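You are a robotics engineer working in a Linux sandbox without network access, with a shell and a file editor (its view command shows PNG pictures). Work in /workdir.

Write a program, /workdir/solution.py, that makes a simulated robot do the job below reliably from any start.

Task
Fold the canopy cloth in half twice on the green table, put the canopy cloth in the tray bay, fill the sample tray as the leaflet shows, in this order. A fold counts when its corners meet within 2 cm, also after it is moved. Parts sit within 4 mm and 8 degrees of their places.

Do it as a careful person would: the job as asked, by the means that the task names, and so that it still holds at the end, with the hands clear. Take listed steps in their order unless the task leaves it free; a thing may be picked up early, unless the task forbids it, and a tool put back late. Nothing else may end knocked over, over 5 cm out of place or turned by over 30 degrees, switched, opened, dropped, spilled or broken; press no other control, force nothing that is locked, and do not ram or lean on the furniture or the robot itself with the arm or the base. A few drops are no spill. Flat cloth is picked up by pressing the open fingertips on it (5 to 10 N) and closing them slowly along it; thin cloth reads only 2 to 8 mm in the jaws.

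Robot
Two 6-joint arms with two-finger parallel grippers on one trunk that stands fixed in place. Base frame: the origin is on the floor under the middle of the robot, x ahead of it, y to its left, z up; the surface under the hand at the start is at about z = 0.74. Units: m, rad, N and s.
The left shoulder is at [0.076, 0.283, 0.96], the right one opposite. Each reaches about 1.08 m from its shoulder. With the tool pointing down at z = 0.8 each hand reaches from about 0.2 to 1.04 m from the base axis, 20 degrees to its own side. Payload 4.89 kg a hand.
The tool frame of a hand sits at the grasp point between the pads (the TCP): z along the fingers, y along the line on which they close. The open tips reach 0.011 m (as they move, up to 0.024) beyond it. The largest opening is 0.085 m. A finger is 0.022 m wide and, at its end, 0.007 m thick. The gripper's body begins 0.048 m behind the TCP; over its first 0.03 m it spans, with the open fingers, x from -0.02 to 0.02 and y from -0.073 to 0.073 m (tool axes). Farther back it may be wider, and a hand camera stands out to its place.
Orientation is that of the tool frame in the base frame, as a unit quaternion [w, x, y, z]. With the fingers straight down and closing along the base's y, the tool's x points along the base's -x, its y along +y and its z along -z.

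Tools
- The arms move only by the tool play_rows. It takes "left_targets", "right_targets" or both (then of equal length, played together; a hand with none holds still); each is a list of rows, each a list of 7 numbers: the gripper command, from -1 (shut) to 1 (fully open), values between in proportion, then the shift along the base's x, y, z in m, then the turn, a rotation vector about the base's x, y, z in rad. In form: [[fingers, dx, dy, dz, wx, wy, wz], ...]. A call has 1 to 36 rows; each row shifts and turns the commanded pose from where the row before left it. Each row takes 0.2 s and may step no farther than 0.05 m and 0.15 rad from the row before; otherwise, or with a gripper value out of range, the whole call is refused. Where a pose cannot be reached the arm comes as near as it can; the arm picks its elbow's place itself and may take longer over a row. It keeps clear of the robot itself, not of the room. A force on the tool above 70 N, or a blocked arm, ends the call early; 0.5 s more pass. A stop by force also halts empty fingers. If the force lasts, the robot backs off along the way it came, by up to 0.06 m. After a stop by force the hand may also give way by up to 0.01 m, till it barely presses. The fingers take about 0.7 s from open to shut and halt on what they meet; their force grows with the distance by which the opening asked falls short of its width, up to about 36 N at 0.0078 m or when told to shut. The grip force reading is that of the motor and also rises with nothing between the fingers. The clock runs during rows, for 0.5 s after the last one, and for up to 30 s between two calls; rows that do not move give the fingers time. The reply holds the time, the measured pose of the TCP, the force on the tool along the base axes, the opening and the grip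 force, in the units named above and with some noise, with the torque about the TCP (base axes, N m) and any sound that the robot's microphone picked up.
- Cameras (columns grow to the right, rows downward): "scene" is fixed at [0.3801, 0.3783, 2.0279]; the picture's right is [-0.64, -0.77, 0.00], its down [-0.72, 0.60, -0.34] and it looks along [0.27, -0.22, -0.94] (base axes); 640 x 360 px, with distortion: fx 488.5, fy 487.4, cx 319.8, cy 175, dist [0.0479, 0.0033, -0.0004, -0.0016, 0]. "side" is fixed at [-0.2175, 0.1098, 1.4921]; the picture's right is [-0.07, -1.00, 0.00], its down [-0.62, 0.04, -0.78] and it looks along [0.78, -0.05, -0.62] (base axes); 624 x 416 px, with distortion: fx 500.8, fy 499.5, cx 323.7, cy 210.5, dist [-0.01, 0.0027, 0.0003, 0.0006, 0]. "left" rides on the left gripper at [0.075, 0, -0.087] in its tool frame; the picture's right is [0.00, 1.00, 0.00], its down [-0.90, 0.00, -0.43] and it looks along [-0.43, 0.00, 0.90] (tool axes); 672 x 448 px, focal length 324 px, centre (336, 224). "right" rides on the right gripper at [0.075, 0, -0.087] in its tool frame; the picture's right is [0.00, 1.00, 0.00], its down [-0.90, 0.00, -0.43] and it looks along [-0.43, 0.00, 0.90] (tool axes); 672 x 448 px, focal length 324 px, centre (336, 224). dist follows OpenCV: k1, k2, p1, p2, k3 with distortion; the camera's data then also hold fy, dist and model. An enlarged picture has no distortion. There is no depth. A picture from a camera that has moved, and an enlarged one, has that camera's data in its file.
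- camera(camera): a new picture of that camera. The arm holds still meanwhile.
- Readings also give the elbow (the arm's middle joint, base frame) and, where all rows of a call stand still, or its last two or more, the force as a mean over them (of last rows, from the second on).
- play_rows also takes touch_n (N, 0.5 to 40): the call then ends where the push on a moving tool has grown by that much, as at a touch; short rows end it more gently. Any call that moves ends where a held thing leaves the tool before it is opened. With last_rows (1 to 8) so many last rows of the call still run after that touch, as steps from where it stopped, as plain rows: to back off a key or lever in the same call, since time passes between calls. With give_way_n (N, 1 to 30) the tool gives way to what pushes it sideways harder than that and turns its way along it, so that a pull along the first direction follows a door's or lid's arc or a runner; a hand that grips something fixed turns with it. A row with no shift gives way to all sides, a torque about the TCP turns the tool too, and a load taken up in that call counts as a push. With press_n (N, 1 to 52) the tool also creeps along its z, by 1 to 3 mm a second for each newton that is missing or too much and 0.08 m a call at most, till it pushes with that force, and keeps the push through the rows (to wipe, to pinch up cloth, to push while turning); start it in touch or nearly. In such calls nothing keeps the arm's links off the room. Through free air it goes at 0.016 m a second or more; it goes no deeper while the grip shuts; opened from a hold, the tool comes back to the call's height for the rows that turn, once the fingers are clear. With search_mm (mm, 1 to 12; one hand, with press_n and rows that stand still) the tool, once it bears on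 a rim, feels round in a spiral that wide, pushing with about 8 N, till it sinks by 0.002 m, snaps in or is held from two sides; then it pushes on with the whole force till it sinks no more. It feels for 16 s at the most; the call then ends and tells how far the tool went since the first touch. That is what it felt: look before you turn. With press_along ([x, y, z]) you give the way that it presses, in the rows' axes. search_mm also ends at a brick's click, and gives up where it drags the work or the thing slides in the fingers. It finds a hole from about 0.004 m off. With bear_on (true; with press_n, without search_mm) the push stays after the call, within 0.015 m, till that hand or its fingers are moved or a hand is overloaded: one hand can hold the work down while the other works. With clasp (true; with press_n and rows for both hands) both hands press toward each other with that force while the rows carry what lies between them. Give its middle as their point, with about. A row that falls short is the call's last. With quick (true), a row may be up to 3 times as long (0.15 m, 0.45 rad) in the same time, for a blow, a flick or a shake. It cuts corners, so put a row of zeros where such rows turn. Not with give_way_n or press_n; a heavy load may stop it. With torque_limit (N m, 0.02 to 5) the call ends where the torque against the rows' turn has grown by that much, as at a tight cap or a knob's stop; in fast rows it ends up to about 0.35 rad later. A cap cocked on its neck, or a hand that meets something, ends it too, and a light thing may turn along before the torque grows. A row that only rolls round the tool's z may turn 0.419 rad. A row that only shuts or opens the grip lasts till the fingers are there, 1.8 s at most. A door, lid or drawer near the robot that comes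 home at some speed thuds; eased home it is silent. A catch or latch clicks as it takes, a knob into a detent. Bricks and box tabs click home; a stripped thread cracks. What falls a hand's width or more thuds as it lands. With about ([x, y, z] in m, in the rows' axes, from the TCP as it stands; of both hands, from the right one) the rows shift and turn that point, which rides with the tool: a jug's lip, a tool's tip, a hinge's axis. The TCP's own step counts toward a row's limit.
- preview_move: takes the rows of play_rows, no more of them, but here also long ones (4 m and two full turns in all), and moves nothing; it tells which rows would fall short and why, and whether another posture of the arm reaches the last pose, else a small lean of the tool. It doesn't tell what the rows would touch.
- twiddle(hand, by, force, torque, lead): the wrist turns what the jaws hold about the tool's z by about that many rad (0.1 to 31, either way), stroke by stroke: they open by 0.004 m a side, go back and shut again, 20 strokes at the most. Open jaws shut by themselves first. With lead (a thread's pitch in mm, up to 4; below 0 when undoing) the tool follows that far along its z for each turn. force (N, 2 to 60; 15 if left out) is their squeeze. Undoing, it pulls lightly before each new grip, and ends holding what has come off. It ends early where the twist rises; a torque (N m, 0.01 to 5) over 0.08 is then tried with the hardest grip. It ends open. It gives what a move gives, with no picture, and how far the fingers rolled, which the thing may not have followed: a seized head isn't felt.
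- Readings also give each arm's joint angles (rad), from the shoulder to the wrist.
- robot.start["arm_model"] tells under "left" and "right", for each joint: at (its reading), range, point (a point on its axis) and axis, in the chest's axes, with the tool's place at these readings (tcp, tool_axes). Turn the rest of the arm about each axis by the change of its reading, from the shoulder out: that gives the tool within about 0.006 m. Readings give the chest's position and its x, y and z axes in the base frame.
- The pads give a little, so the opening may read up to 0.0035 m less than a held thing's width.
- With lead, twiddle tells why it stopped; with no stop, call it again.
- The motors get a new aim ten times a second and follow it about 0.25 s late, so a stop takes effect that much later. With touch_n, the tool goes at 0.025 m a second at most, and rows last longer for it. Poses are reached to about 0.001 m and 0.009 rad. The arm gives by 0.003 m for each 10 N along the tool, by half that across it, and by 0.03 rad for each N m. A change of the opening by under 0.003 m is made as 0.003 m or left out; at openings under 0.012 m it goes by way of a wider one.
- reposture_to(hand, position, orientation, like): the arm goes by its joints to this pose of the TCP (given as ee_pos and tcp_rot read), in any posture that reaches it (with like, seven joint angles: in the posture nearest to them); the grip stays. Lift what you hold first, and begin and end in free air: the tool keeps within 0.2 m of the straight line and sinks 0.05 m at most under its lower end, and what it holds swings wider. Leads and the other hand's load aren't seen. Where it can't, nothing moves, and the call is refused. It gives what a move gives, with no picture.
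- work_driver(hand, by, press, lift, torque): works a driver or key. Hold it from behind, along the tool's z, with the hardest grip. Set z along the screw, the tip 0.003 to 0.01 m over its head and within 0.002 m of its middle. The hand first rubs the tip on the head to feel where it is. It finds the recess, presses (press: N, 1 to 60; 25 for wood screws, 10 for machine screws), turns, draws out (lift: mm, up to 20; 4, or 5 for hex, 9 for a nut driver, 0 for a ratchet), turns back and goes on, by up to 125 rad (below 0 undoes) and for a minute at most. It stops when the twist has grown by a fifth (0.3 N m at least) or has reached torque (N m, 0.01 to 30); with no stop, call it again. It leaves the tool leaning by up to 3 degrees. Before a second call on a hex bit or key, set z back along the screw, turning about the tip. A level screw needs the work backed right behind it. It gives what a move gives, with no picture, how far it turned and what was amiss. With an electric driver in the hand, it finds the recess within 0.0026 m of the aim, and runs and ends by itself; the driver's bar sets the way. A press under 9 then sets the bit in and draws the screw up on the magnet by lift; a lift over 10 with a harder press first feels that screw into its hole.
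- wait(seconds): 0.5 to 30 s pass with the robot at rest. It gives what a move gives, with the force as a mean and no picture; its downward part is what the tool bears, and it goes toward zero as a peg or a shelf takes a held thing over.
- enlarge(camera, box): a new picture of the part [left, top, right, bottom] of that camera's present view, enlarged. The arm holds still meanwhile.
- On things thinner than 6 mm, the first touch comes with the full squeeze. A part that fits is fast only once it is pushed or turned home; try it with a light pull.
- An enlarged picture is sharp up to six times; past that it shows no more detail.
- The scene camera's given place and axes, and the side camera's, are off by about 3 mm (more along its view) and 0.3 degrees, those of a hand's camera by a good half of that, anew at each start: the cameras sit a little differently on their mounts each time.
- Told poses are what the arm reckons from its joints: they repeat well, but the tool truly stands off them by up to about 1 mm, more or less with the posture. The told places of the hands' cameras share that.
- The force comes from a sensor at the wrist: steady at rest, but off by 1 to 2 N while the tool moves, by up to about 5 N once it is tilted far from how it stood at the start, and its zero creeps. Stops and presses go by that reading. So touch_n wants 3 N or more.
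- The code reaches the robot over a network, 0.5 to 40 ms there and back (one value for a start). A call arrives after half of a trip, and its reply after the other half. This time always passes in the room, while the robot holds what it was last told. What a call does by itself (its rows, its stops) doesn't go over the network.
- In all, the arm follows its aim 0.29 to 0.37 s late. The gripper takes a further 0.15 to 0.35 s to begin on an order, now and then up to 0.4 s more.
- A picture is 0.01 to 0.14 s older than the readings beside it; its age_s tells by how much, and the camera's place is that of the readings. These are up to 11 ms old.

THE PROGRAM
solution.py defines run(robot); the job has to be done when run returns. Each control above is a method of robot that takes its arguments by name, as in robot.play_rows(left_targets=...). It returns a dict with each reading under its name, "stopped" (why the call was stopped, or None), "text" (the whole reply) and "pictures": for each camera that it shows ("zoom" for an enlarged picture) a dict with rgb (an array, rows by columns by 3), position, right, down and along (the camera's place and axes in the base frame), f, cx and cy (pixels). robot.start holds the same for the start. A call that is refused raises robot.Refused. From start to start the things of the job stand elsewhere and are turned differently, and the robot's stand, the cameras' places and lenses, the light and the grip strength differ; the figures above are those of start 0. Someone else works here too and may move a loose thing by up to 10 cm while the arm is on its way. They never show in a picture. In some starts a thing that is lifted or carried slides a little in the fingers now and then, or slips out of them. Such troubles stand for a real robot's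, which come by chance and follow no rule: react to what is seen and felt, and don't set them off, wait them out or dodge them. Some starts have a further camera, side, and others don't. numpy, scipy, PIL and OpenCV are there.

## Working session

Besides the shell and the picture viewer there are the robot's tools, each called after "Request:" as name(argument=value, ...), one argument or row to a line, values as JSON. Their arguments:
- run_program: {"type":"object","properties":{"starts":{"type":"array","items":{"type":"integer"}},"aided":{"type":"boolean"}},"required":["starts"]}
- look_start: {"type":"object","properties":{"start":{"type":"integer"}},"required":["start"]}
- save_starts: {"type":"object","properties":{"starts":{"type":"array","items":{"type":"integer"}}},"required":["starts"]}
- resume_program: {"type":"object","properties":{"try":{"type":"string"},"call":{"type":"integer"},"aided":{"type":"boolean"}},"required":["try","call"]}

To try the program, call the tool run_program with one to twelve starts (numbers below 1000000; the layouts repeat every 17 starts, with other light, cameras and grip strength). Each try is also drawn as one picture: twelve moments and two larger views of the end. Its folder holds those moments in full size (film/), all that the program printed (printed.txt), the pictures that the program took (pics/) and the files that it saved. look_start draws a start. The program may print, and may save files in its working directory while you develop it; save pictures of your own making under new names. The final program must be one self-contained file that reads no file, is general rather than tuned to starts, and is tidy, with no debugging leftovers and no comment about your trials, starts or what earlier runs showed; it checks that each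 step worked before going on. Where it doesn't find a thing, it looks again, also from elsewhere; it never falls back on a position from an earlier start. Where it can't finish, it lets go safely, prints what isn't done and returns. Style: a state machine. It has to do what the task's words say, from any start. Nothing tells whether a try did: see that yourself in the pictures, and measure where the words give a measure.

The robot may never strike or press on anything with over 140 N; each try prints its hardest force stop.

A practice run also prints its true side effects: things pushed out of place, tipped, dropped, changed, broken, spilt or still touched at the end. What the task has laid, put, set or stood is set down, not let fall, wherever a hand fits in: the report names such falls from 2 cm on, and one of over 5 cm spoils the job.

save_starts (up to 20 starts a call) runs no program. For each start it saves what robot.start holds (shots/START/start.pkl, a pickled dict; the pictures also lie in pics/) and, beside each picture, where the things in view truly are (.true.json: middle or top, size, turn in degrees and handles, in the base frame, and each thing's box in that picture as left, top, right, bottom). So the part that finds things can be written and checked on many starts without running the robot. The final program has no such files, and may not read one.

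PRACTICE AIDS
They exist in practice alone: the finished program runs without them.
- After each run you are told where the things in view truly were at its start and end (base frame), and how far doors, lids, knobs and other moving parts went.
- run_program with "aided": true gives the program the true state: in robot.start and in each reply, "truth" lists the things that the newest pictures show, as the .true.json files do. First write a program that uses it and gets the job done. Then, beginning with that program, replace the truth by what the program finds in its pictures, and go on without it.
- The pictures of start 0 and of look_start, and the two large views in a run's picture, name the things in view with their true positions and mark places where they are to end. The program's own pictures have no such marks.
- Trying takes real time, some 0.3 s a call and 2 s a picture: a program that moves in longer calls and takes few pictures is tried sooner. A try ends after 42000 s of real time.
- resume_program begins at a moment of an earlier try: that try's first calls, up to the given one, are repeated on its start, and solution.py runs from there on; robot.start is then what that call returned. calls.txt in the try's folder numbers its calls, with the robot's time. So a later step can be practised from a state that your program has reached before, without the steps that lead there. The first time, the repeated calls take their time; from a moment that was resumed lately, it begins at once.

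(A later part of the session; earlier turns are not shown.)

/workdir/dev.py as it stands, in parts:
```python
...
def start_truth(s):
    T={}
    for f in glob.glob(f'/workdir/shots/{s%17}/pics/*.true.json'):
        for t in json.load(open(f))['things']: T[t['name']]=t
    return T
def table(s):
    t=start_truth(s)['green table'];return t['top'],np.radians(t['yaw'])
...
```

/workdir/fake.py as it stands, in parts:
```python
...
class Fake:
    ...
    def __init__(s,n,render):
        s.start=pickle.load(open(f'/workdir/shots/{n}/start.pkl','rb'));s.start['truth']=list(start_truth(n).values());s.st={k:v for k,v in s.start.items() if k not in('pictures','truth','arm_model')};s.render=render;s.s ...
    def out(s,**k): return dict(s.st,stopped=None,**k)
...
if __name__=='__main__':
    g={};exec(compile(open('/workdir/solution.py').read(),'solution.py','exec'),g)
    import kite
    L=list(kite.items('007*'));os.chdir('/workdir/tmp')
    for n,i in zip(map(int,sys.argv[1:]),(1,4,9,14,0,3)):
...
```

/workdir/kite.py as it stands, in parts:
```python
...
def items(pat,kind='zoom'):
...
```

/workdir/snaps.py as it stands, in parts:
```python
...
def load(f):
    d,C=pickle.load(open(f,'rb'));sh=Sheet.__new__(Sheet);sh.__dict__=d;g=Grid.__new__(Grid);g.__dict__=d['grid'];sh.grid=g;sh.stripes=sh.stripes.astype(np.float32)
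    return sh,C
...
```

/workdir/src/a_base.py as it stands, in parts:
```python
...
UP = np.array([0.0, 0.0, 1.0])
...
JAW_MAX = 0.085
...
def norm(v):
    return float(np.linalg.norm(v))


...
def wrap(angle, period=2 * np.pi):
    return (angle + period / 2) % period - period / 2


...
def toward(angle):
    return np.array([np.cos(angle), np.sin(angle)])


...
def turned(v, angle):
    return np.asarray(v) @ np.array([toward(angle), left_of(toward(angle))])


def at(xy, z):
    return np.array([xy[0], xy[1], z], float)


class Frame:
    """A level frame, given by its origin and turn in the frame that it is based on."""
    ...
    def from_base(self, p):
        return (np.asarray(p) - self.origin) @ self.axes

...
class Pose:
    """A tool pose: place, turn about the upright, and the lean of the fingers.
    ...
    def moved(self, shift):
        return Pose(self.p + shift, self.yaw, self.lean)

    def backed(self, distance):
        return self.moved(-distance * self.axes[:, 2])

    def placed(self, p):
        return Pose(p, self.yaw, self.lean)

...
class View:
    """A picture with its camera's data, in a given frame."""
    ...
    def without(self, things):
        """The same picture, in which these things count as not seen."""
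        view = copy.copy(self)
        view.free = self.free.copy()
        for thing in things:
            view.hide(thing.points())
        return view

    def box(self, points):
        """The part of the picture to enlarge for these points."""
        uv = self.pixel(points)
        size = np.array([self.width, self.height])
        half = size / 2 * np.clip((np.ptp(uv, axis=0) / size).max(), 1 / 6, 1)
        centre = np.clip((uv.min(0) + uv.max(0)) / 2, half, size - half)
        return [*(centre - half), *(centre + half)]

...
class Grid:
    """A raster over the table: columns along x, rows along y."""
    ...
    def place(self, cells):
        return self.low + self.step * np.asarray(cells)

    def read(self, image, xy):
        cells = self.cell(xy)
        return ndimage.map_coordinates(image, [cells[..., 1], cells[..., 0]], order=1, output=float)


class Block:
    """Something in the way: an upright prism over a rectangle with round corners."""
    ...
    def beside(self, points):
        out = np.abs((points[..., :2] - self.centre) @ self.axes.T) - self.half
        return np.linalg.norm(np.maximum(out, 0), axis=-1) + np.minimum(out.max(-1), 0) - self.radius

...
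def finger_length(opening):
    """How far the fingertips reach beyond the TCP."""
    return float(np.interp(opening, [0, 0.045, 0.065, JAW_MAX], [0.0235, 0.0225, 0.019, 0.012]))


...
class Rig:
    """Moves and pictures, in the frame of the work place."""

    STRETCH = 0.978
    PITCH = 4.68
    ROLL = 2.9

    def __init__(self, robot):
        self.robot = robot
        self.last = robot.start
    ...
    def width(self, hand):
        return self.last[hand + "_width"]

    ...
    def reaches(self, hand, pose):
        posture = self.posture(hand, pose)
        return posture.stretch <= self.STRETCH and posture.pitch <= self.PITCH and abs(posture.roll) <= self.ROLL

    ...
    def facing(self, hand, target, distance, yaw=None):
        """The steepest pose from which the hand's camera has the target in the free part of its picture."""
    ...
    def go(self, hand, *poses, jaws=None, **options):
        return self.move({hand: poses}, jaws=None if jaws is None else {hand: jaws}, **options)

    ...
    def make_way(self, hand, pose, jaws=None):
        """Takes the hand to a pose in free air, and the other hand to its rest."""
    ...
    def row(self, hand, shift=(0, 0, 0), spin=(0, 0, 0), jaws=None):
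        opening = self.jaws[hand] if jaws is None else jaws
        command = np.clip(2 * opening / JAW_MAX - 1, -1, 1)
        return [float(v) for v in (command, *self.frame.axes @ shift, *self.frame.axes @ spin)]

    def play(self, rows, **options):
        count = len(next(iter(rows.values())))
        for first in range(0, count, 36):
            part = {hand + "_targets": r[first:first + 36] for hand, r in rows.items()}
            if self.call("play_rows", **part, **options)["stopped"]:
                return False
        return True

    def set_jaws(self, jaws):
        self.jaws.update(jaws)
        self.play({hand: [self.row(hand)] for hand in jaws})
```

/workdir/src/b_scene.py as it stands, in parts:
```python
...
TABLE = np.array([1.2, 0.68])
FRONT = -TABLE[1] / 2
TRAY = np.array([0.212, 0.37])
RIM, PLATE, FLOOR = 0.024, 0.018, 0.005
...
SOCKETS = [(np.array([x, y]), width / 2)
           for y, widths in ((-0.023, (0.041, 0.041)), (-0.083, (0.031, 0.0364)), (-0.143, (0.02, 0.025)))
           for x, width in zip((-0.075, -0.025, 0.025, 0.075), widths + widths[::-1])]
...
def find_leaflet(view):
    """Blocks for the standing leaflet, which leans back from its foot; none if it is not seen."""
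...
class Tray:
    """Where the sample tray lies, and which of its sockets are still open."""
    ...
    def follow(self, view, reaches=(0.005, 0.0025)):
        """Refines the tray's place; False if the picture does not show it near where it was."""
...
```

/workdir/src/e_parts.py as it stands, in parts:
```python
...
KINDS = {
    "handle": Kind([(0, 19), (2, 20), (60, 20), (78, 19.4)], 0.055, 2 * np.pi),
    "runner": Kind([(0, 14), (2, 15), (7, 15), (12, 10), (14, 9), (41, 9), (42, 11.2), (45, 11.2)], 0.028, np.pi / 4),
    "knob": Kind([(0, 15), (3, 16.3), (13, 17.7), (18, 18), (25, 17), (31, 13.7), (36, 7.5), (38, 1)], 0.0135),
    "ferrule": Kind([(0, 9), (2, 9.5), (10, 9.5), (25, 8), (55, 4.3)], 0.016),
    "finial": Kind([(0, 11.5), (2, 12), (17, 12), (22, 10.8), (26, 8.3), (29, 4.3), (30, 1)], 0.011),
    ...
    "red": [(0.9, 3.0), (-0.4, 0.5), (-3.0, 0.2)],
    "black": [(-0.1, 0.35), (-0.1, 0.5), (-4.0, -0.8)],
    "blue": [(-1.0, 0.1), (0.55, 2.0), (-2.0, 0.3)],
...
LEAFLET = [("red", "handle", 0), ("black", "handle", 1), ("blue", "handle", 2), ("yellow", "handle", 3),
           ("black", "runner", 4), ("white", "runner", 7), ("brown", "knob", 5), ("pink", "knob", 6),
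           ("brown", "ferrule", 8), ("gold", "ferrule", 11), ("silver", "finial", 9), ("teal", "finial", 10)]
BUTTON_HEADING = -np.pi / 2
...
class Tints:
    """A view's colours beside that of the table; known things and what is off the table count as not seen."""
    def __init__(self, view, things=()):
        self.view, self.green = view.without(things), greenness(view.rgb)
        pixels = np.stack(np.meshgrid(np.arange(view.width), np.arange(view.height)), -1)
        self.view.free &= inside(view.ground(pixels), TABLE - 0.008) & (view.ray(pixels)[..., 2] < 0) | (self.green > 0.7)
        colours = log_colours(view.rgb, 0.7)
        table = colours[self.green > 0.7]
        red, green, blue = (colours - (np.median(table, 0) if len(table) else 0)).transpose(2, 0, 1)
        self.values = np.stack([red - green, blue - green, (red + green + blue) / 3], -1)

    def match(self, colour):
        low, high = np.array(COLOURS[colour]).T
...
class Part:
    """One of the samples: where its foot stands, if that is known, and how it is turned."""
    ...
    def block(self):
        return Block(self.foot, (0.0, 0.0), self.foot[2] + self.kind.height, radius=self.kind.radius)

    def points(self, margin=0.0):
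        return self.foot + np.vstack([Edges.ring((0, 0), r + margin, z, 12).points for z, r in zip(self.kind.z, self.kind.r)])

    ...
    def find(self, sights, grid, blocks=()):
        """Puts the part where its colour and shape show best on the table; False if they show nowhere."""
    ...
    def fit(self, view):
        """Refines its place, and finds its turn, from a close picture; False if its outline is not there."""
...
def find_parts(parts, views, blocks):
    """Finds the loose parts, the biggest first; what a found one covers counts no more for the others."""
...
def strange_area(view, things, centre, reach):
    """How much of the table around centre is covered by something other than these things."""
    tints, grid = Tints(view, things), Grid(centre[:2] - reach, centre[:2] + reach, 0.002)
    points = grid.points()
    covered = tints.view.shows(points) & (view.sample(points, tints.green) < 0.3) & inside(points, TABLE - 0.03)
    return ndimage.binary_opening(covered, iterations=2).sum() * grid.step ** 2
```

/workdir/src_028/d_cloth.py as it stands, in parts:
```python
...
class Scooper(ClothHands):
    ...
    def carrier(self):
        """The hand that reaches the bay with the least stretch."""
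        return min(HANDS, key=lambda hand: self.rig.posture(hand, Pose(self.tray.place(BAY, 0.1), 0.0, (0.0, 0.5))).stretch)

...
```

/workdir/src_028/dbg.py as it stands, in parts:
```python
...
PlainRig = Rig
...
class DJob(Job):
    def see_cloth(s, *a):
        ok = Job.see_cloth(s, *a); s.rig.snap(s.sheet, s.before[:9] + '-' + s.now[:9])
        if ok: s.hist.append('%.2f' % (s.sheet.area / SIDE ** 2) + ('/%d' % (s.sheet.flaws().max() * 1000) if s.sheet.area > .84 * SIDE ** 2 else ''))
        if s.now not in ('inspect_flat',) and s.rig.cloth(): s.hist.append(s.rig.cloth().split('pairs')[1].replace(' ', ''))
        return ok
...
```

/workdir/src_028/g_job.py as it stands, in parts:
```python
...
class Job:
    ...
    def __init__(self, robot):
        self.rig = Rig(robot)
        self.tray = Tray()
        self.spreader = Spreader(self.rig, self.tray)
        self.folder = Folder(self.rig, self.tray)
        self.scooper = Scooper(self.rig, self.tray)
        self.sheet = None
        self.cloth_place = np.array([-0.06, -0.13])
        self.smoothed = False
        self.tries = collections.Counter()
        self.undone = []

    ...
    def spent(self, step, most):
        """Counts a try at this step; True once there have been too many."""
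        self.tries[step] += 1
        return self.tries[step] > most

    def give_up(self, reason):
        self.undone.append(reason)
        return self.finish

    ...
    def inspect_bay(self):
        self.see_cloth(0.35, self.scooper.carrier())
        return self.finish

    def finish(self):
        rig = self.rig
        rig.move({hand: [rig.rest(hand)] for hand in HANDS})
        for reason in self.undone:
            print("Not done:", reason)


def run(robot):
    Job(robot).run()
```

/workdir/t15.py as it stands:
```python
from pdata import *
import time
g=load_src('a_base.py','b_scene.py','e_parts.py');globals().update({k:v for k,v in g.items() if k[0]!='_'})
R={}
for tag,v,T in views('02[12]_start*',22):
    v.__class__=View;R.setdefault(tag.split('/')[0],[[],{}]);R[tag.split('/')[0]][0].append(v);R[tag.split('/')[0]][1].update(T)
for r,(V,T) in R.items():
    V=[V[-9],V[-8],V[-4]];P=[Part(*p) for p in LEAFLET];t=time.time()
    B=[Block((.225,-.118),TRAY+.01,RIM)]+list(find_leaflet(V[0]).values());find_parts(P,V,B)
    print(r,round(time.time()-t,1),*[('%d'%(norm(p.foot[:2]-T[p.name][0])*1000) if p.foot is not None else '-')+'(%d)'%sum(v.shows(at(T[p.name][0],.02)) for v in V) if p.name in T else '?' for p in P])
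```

```bash
cd /workdir; python3 - <<'E'
s=open('src/e_parts.py').read()
s=s.replace('''        self.values = np.stack([red - green, blue - green, (red + green + blue) / 3], -1)
''','''        self.values = np.stack([red - green, blue - green, (red + green + blue) / 3], -1)
        self.green *= self.values[..., 2] > -1.0
''').replace('"black": [(-0.1, 0.35), (-0.1, 0.5), (-4.0, -0.8)]','"black": [(-0.25, 0.35), (-0.25, 0.5), (-4.0, -0.9)]')
open('src/e_parts.py','w').write(s)
E
python3 t15.py | cut -c1-100
cat > src/f_fill.py <<'E'


# ---------------------------------------------------------------- handling the parts

class Hold:
    """How the hand holds a part: its yaw and lean at the table, and its yaw at the socket if it can go there."""

    def __init__(self, yaw, lean, socket_yaw):
        self.yaw, self.lean, self.socket_yaw = yaw, lean, socket_yaw


class Filler:
    """Takes the parts from the table and sets them into their sockets."""

    HAND = "right"
    CLEAR = 0.1
    BITE = 0.012
    TO_OPEN, TO_LET_GO = 0.01, 0.005

    def __init__(self, rig, tray):
        self.rig, self.tray = rig, tray
        self.parts = [Part(*step) for step in LEAFLET]

    def furniture(self):
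        return [block for name, block in self.rig.blocks.items() if name == "tray" or name.startswith("leaflet")]

    def note_places(self):
        """Brings the things that the arms keep clear of up to date."""
        blocks = self.rig.blocks
        blocks.pop("parts", None)
        blocks["tray"] = self.tray.block()
        blocks["plate"] = Block(self.tray.frame.origin, TRAY, PLATE, self.tray.frame.yaw)
        for part in self.parts:
            blocks.pop(part.name, None)
            if part.foot is not None:
                blocks[part.name] = part.block()

    def socket(self, part):
        return self.tray.place(SOCKETS[part.socket][0], FLOOR)

    def pose(self, part, foot, yaw, lean=(0.0, 0.0)):
        """The hand's pose on the part when that has its foot there."""
        pose = Pose(foot + (part.kind.hold + self.BITE) * UP, yaw, lean)
        return pose.backed(finger_length(part.kind.width) - self.BITE)

    def above(self, part, foot, yaw, lean=(0.0, 0.0)):
        return self.pose(part, at(foot, self.CLEAR), yaw, lean)

    def travel(self, pose, **options):
        """Takes the hand to a pose high over the table, by the front if the leaflet is in the way."""
        rig, start = self.rig, self.rig.pose(self.HAND)
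        top = max(start.p[2], pose.p[2])
        if max(start.p[1], pose.p[1]) < -0.03:
            return rig.go(self.HAND, pose, **options)
        front = [end.placed([end.p[0] + 0.02 * (end.p[1] > -0.03), min(end.p[1], -0.03), top]) for end in (start, pose)]
        return rig.go(self.HAND, *front, pose, **options)

    def survey(self, spots):
        rig, views = self.rig, []
        for spot in spots:
            bearing = rig.bearing(self.HAND, at(spot, 0))
            rig.make_way(self.HAND, rig.facing(self.HAND, at(spot, 0), 0.45, np.pi * (np.cos(bearing) < 0)), JAW_MAX)
            views.append(rig.view(self.HAND))
        return views

    # -- choosing the hold

    def _room(self, part, foot, yaw, lean, spare, without=()):
        """The least gap for the hand on and over the part, or -1 if it does not reach there."""
        rig, poses = self.rig, [self.pose(part, foot, yaw, lean), self.above(part, foot, yaw, lean)]
        if not all(rig.reaches(self.HAND, pose) for pose in poses):
            return -1.0
        return min(rig.room(self.HAND, pose, part.kind.width + spare, [part.name, "plate", *without]) for pose in poses)

    def socket_yaws(self, part, yaw):
        """The yaws at the socket that turn the part as the leaflet shows, if it is taken at this yaw."""
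        period = part.kind.period
        if period is None or part.turn is None:
            return self.tray.frame.yaw + np.radians(np.arange(0, 360, 15))
        return yaw + self.tray.frame.yaw + BUTTON_HEADING - part.turn + np.arange(0, 2 * np.pi - 0.01, period)

    def choose_hold(self, part):
        """The hold with the most room, upright and fit for the socket if there is one; None if there is none."""
        rig, socket, options = self.rig, self.socket(part), []
        bearing = rig.bearing(self.HAND, part.foot)
        yaws = bearing + np.radians(np.arange(0, 360, 7.5))
        if part.kind is KINDS["handle"] and part.turn is not None:
            yaws = part.turn + np.radians([side * off + half for off in (0, 15, 30, 40, 44) for side in (1, -1) for half in (0, 180)])
        for yaw in yaws:
            way = toward(yaw) * np.sign(np.cos(yaw - bearing))
            for lean in np.arange(0.0, 0.95, 0.05):
                room = self._room(part, part.foot, yaw, lean * way, self.TO_OPEN)
                if room > -1:
                    break
            if room > 0.0015:
                options.append((min(room, 0.01) - 0.03 * lean - 0.0005 * abs(wrap(yaw - bearing)), yaw, lean * way))
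        best, rooms = (-np.inf, None), {}
        for merit, yaw, lean in options:
            best = max(best, (merit - 1, Hold(yaw, lean, None)), key=lambda option: option[0])
            for end in [] if lean.any() else self.socket_yaws(part, yaw):
                if end not in rooms:
                    rooms[end] = self._room(part, socket, end, lean, self.TO_LET_GO, ["tray"])
                if rooms[end] > 0.0005:
                    roll = abs(wrap(end - rig.bearing(self.HAND, socket)) - wrap(yaw - bearing))
                    best = max(best, (merit + min(rooms[end], 0.008) - 0.0005 * roll, Hold(yaw, lean, end)), key=lambda option: option[0])
        return best[1]

    def free_spot(self, part, hold):
        """(foot, yaw, lean) for setting the held part down where the hand can take it again from any side, or None."""
        rig = self.rig
        spots = Grid([-0.1, FRONT + 0.04], [TABLE[0] / 2 - 0.04, 0.03], 0.02).points().reshape(-1, 3)
        space = np.min([block.beside(spots) for name, block in rig.blocks.items() if name not in ("table", part.name)], 0)
        cost = np.linalg.norm(spots - self.socket(part), axis=1) - 10 * np.minimum(space, 0.08)
        for foot in spots[np.argsort(cost)]:
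            bearing = rig.bearing(self.HAND, foot)
            if all(rig.reaches(self.HAND, self.above(part, foot + at(0.02 * toward(bearing), 0), bearing + turn)) for turn in (-2, 0, 2)):
                for turn in np.radians([0, 30, -30, 60, -60, 90, -90]):
                    yaw = hold.yaw + turn
                    if self._room(part, foot, yaw, turned(hold.lean, turn), self.TO_OPEN) > 0.005:
                        return foot, yaw, turned(hold.lean, turn)
        return None

    # -- the moves

    def sight(self, part, hold):
        """Looks at the part from over it; False if it, or what stands around it, is not as it was known."""
        rig = self.rig
        self.travel(self.above(part, part.foot, hold.yaw, hold.lean), jaws=JAW_MAX)
        view = rig.view(self.HAND)
        others = [other for other in self.parts if other is not part and other.foot is not None]
        taller = [other for other in others if norm(other.foot - view.eye) < norm(part.foot - view.eye)]
        if not part.find([Tints(view, self.furniture() + taller)], Grid(part.foot[:2] - 0.02, part.foot[:2] + 0.02, 0.002)):
            return False
        if not part.fit(rig.view(self.HAND, view.box(part.points(0.008))).without(taller)):
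            return False
        return strange_area(view, self.furniture() + others + [part], part.foot, 0.07) < 0.00015

    def holds(self, part):
        return abs(self.rig.width(self.HAND) - part.kind.width + 0.002) < 0.005

    def pick(self, part, hold):
        """Takes the part and lifts it; False, with the hand open over it, if that fails."""
        rig = self.rig
        pose, above = self.pose(part, part.foot, hold.yaw, hold.lean), self.above(part, part.foot, hold.yaw, hold.lean)
        opening = part.kind.width + self.TO_OPEN
        rig.go(self.HAND, pose.moved((0.09 - part.kind.hold) * UP), jaws=opening)
        rig.set_jaws({self.HAND: opening})
        if rig.go(self.HAND, pose, touch_n=5):
            rig.set_jaws({self.HAND: part.kind.width - 0.011})
            if self.holds(part) and rig.go(self.HAND, above, speed=0.12) and self.holds(part):
                return True
            rig.set_jaws({self.HAND: opening})
        rig.go(self.HAND, rig.pose(self.HAND).placed(at(rig.pose(self.HAND).p, above.p[2])), speed=0.12)
        return False

    def let_go(self, part):
        rig = self.rig
        rig.set_jaws({self.HAND: rig.width(self.HAND) + self.TO_LET_GO + 0.001})
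        pose = rig.pose(self.HAND)
        rig.go(self.HAND, pose.moved(0.03 * UP), speed=0.06)
        rig.go(self.HAND, pose.moved(self.CLEAR * UP))

    def set_down(self, part, foot, yaw, lean):
        """Stands the held part on the table."""
        rig, pose = self.rig, self.pose(part, foot, yaw, lean)
        if self.travel(self.above(part, foot, yaw, lean), speed=0.18) and rig.go(self.HAND, pose.moved(0.025 * UP)):
            rig.go(self.HAND, pose.moved(-0.005 * UP), touch_n=3)
        self.let_go(part)
        part.foot, part.turn = foot, None

    def see_tray(self, held=None):
        """Brings the tray's place up to date from where the hand is; False if it is not near where it was."""
        rig = self.rig
        things = [part for part in self.parts if part.foot is not None]
        view = rig.view(self.HAND).without(things)
        return self.tray.follow(view, (0.006, 0.003, 0.0015))

    def insert(self, part, yaw):
        """Lowers the held part into its socket, feeling for it if need be; False, lifted again, if it does not go in."""
        rig, pose = self.rig, self.pose(part, self.socket(part), yaw)
        rig.go(self.HAND, pose.moved((self.CLEAR - 0.015) * UP), pose.moved(0.03 * UP), speed=0.12)
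        rig.go(self.HAND, pose.moved(-0.003 * UP), touch_n=3)
        if rig.pose(self.HAND).p[2] - pose.p[2] > 0.006 and self.holds(part):
            rig.play({self.HAND: [rig.row(self.HAND)] * 3}, press_n=8, search_mm=5)
        if rig.pose(self.HAND).p[2] - pose.p[2] < 0.009 and self.holds(part):
            return True
        rig.go(self.HAND, rig.pose(self.HAND).placed(pose.p + self.CLEAR * UP), speed=0.12)
        return False
E
python3 - <<'E'
s=open('/workdir/src/g_job.py').read()
s=s.replace("        self.sheet = None\n","        self.filler = Filler(self.rig, self.tray)\n        self.part = self.hold = None\n        self.sheet = None\n")
s=s.replace('''        self.see_cloth(0.35, self.scooper.carrier())
        return self.finish
''','''        self.see_cloth(0.35, self.scooper.carrier())
        return self.survey

    # -- the parts

    def survey(self):
        filler = self.filler
        views = []
        for spots in (((0.45, 0.14), (0.45, -0.08), (0.45, -0.29)), ((0.15, -0.2), (0.0, -0.1), (0.5, 0.0))):
            views += filler.survey(spots)
            find_parts(filler.parts, views, filler.furniture())
            if all(part.foot is not None for part in filler.parts):
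                break
        filler.note_places()
        return self.sight_part

    def sight_part(self):
        filler = self.filler
        part = self.part = next((part for part in filler.parts if not part.seated), None)
        if part is None:
            return self.finish
        if self.spent(part.name, 8):
            return self.give_up(f"the {part.name} and the parts after it are not in the tray")
        hold = None if part.foot is None else filler.choose_hold(part)
        if hold is None or not filler.sight(part, hold):
            return self.survey
        filler.note_places()
        self.hold = filler.choose_hold(part)
        if self.hold is None or abs(wrap(self.hold.yaw - hold.yaw)) > 0.3:
            return self.sight_part
        return self.pick_part

    def pick_part(self):
        if not self.filler.pick(self.part, self.hold):
            return self.survey
        return self.set_aside if self.hold.socket_yaw is None else self.seat_part

    def set_aside(self):
        self.filler.set_down(self.part, *self.filler.free_spot(self.part, self.hold))
        self.filler.note_places()
        return self.sight_part

    def seat_part(self):
        filler, part, yaw = self.filler, self.part, self.hold.socket_yaw
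        if not filler.travel(filler.above(part, filler.socket(part), yaw), speed=0.18) or not filler.holds(part):
            return self.survey
        part.foot = at(filler.socket(part), filler.CLEAR)
        before = self.tray.frame.yaw
        filler.see_tray()
        self.hold.yaw = yaw + self.tray.frame.yaw - before
        if not filler.insert(part, self.hold.yaw):
            return self.set_aside if filler.holds(part) else self.survey
        filler.let_go(part)
        part.foot, part.seated = filler.socket(part), True
        self.tray.open.discard(part.socket)
        filler.note_places()
        return self.sight_part
''')
open('/workdir/src/g_job.py','w').write(s)
E
cat > t17.py <<'E'
# feasibility of the holds on all layouts, from the true places
from fake import *
import time
g={};exec(compile(open('/workdir/solution.py').read(),'solution.py','exec'),g);globals().update({k:v for k,v in g.items() if k[0]!='_'})
os.chdir('/workdir/tmp')
for n in range(17):
    rig=PlainRig(Fake(n,None));rig.frame=Frame(*table(n));T=Tray();T.frame=Frame([.225,-.118,0],0);st=pickle.load(open(f'/workdir/shots/{n}/start.pkl','rb'))
    rig.blocks['table']=Block((0,0),TABLE,0);rig.blocks.update(find_leaflet(View(st['pictures']['scene'],rig.frame)))
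    F=Filler(rig,T);TT={k.replace(' sample',''):t for k,t in start_truth(n).items()};out=[];t0=time.time()
    if any(p.name not in TT for p in F.parts): print(n,'missing',[p.name for p in F.parts if p.name not in TT])
    F.parts=[p for p in F.parts if p.name in TT]
    for p in F.parts: p.foot=at(rig.frame.from_base(TT[p.name]['centre']),0);p.turn=np.radians(TT[p.name]['yaw'])-rig.frame.yaw
    for p in F.parts:
        F.note_places();h=F.choose_hold(p);s=''
        if h is None: s='NONE%s'%p.foot[:2].round(2)
        else:
            s='%d'%(1000*F._room(p,p.foot,h.yaw,h.lean,F.TO_OPEN))
            if h.socket_yaw is None:
                sp=F.free_spot(p,h);s+='L%.2f>%s'%(norm(h.lean),sp and sp[0][:2].round(2))
            else: s+='/%d'%(1000*F._room(p,F.socket(p),h.socket_yaw,h.lean,F.TO_LET_GO,['tray']))
        out.append(s);p.foot=F.socket(p);p.seated=True
    print(n,round(time.time()-t0),*out)
E
./build.sh a_base.py b_scene.py c_sheet.py d_cloth.py e_parts.py f_fill.py g_job.py dbg.py; python3 t17.py
```

```text
021_start17 4.9 4(2) 1(3) 3(3) 3(3) 1(1) 0(3) 3(1) 5(3) 1(3) 5(1) 1(3) 1(3)
021_start18 5.8 6(2) 2(3) 2(2) 3(3) 1(1) 1(3) 1(3) 6(3) 0(3) 1(3) 5(3) 1(3)
021_start19 4.5 1(3) 1(3) 0(3) 3(2) 1(3) 0(2) 3(3) 6(3) 1(2) 3(3) 456(3) 1(3)
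021_start22 4.7 6(3) 1(3) 1(3) 84(0) 1(2) 1(2) 0(2) 6(3) -(2) 2(3) 1(3) 1(3)
021_start23 5.4 4(3) 0(3) 3(3) 1(3) 3(3) 1(2) 1(3) 7(3) 1(1) 1(3) 2(3) 4(2)
021_start28 5.7 6(3) 3(3) 1(3) 1(3) 0(3) 2(2) 2(3) 7(3) 1(2) 2(2) 1(3) 1(2)
022_start0 4.9 4(2) 3(3) 3(3) 5(3) 4(1) 3(3) 3(1) 7(3) 2(3) 2(1) 1(3) 3(3)
022_start1 6.7 3(2) 3(3) 5(2) 3(3) 0(1) 2(3) 5(3) 3(3) 3(3) 3(2) 6(3) 2(3)
022_start10 4.5 1(3) 1(2) 2(3) 4(3) 1(3) 1(2) 3(2) 3(2) 0(3) 2(3) 4(2) 1(2)
022_start14 4.6 2(3) 4(3) 4(3) 1(2) 3(3) 3(3) 5(3) 1(3) 5(2) 3(1) 2(2) 2(2)
022_start16 4.7 6(2) 2(2) 0(3) 3(3) 3(2) 0(2) 1(3) 5(2) 1(3) 0(3) 2(2) 2(3)
022_start2 5.0 3(3) 2(3) 3(3) 2(2) 2(3) 0(2) 2(3) 5(3) 3(2) 2(3) 1(3) 0(3)
022_start3 5.8 4(2) 1(3) 1(3) 3(3) 1(1) 3(3) 4(3) 2(1) 1(3) 3(2) 2(3) 1(1)
022_start4 4.5 5(3) 3(2) 2(2) 1(2) 3(3) 4(3) 3(3) 4(3) 3(3) 3(3) -(3) 2(2)
022_start5 4.6 3(3) 2(3) 2(3) 79(1) 2(2) 4(1) 2(2) 1(3) -(2) 2(3) 2(3) 3(3)
022_start6 4.3 2(3) 1(3) 2(3) 0(3) 3(3) 1(2) 2(3) 8(3) 1(2) 2(3) 1(3) 1(3)
022_start7 5.0 2(3) 2(3) 1(2) 2(2) 5(3) 1(2) 1(1) 3(2) 1(3) 1(3) 566(3) 1(3)
022_start8 4.4 1(3) 4(3) 5(3) 3(3) 2(3) 2(2) 4(3) 1(3) 2(1) 4(3) 308(2) 4(3)
0 3 31/98 21/4 38/4 47/4 35/9 13/12 51/3 30/3 54/15 45/15 49/14 49/14
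1 4 38/98 42/4 29/4 69/4 26/10 66/11 11/3 37/3 37/15 54/15 17/14 49/14
2 3 37L0.15>[ 0.04 -0.18] 30L0.55>[ 0.04 -0.18] 78L0.25>[ 0.04 -0.18] 59/4 47/27 36/22 36/3 26/3 9/35 49/31 48/11 15/14
3 3 51/98 28/4 18/4 65/4 NONE[0.38 0.19] 18/9 51/3 33/3 40/15 33/15 28/14 49/14
4 3 41/98 NONE[0.32 0.12] 29/4 40/4 20L0.25>[ 0.04 -0.2 ] 19/17 23/3 48/3 46L0.40>[ 0.04 -0.26] 36/31 25/11 49/11
5 3 24L0.00>[ 0.56 -0.16] 93/4 39/4 NONE[0.38 0.23] 13L0.00>[ 0.5  -0.06] 66/9 42/3 49/3 NONE[0.35 0.14] 51/15 13/14 23/14
6 4 31/98 33L0.15>[ 0.04 -0.14] NONE[0.44 0.17] 44/4 58/9 42/25 40/3 47L0.25>[ 0.42 -0.24] 54/30 24/35 49/11 7L0.55>[ 0.42 -0.26]
7 3 26/98 44/4 31/4 14/4 51/9 33/8 28/3 41/3 31/15 40/15 49/14 18/14
8 3 13/98 40/4 41/4 31/4 19/10 20/12 47/3 45/3 54/15 10/15 49/14 49/14
9 3 51/98 73/4 29/4 86/4 11/9 34/13 34/3 35/3 54/15 14/15 49/14 49/14
10 3 33/98 66L0.15>[ 0.04 -0.18] 35L0.20>[ 0.42 -0.12] NONE[0.41 0.16] 30/10 40/28 10/3 42/3 26/30 44/31 39/11 49/11
11 4 34/98 44/4 56L0.40>[ 0.04 -0.22] 32/4 23/9 41/16 10/3 51/3 8L0.85>[ 0.04 -0.26] 35/31 22L0.15>[ 0.04 -0.26] 49/11
12 4 51/98 33/4 18L0.75>[ 0.04 -0.14] 37L0.15>[ 0.04 -0.14] 61/9 44/27 36/3 51/3 10/19 10/35 49/11 49/11
13 4 15L0.80>[ 0.04 -0.18] 40/4 43/4 52L0.05>[ 0.48 -0.2 ] 28/28 21/28 51/3 45L0.35>[ 0.04 -0.2 ] 41/30 54/31 35/11 49/11
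14 3 32/98 26/4 35/4 34/4 27/8 17/12 51/3 51/3 54/15 54/15 48/14 49/14
15 3 80/98 17/4 26/4 14/4 11/9 24/10 51/3 15/3 46/15 27/15 49/14 49/14
16 3 24/98 57/4 53/4 46/4 17/9 45/9 51/3 22/3 31/15 52/15 45/14 49/14
```

```bash
cd /workdir && ls && wc -l *.py
```

```text
__pycache__
build.sh
dev.py
fake.py
fake2.py
kite.py
lib0.py
mont.py
pdata.py
pics
runs
sheet.py
shots
snaps.py
solution.py
src
src_020
src_021
src_022
src_024
src_028
start0
t10.py
t11.py
t12.py
t13.py
t14.py
t15.py
t16.py
t17.py
t2.py
t3.py
t4.py
t5.py
t6.py
t7.py
t8.py
t9.py
t_scene.py
tab.py
tmp
vis.py
vw.py
    17 dev.py
    42 fake.py
    31 fake2.py
    21 kite.py
    56 lib0.py
    12 mont.py
    11 pdata.py
    10 sheet.py
    14 snaps.py
  2099 solution.py
    12 t10.py
     9 t11.py
    14 t12.py
    15 t13.py
    28 t14.py
    10 t15.py
     9 t16.py
    22 t17.py
    19 t2.py
    16 t3.py
    15 t4.py
    12 t5.py
    20 t6.py
    10 t7.py
    10 t8.py
    10 t9.py
    10 t_scene.py
    15 tab.py
    23 vis.py
    13 vw.py
  2605 total
```

```bash
cd /workdir && cat a_base.py
```

```text
cat: a_base.py: No such file or directory
```

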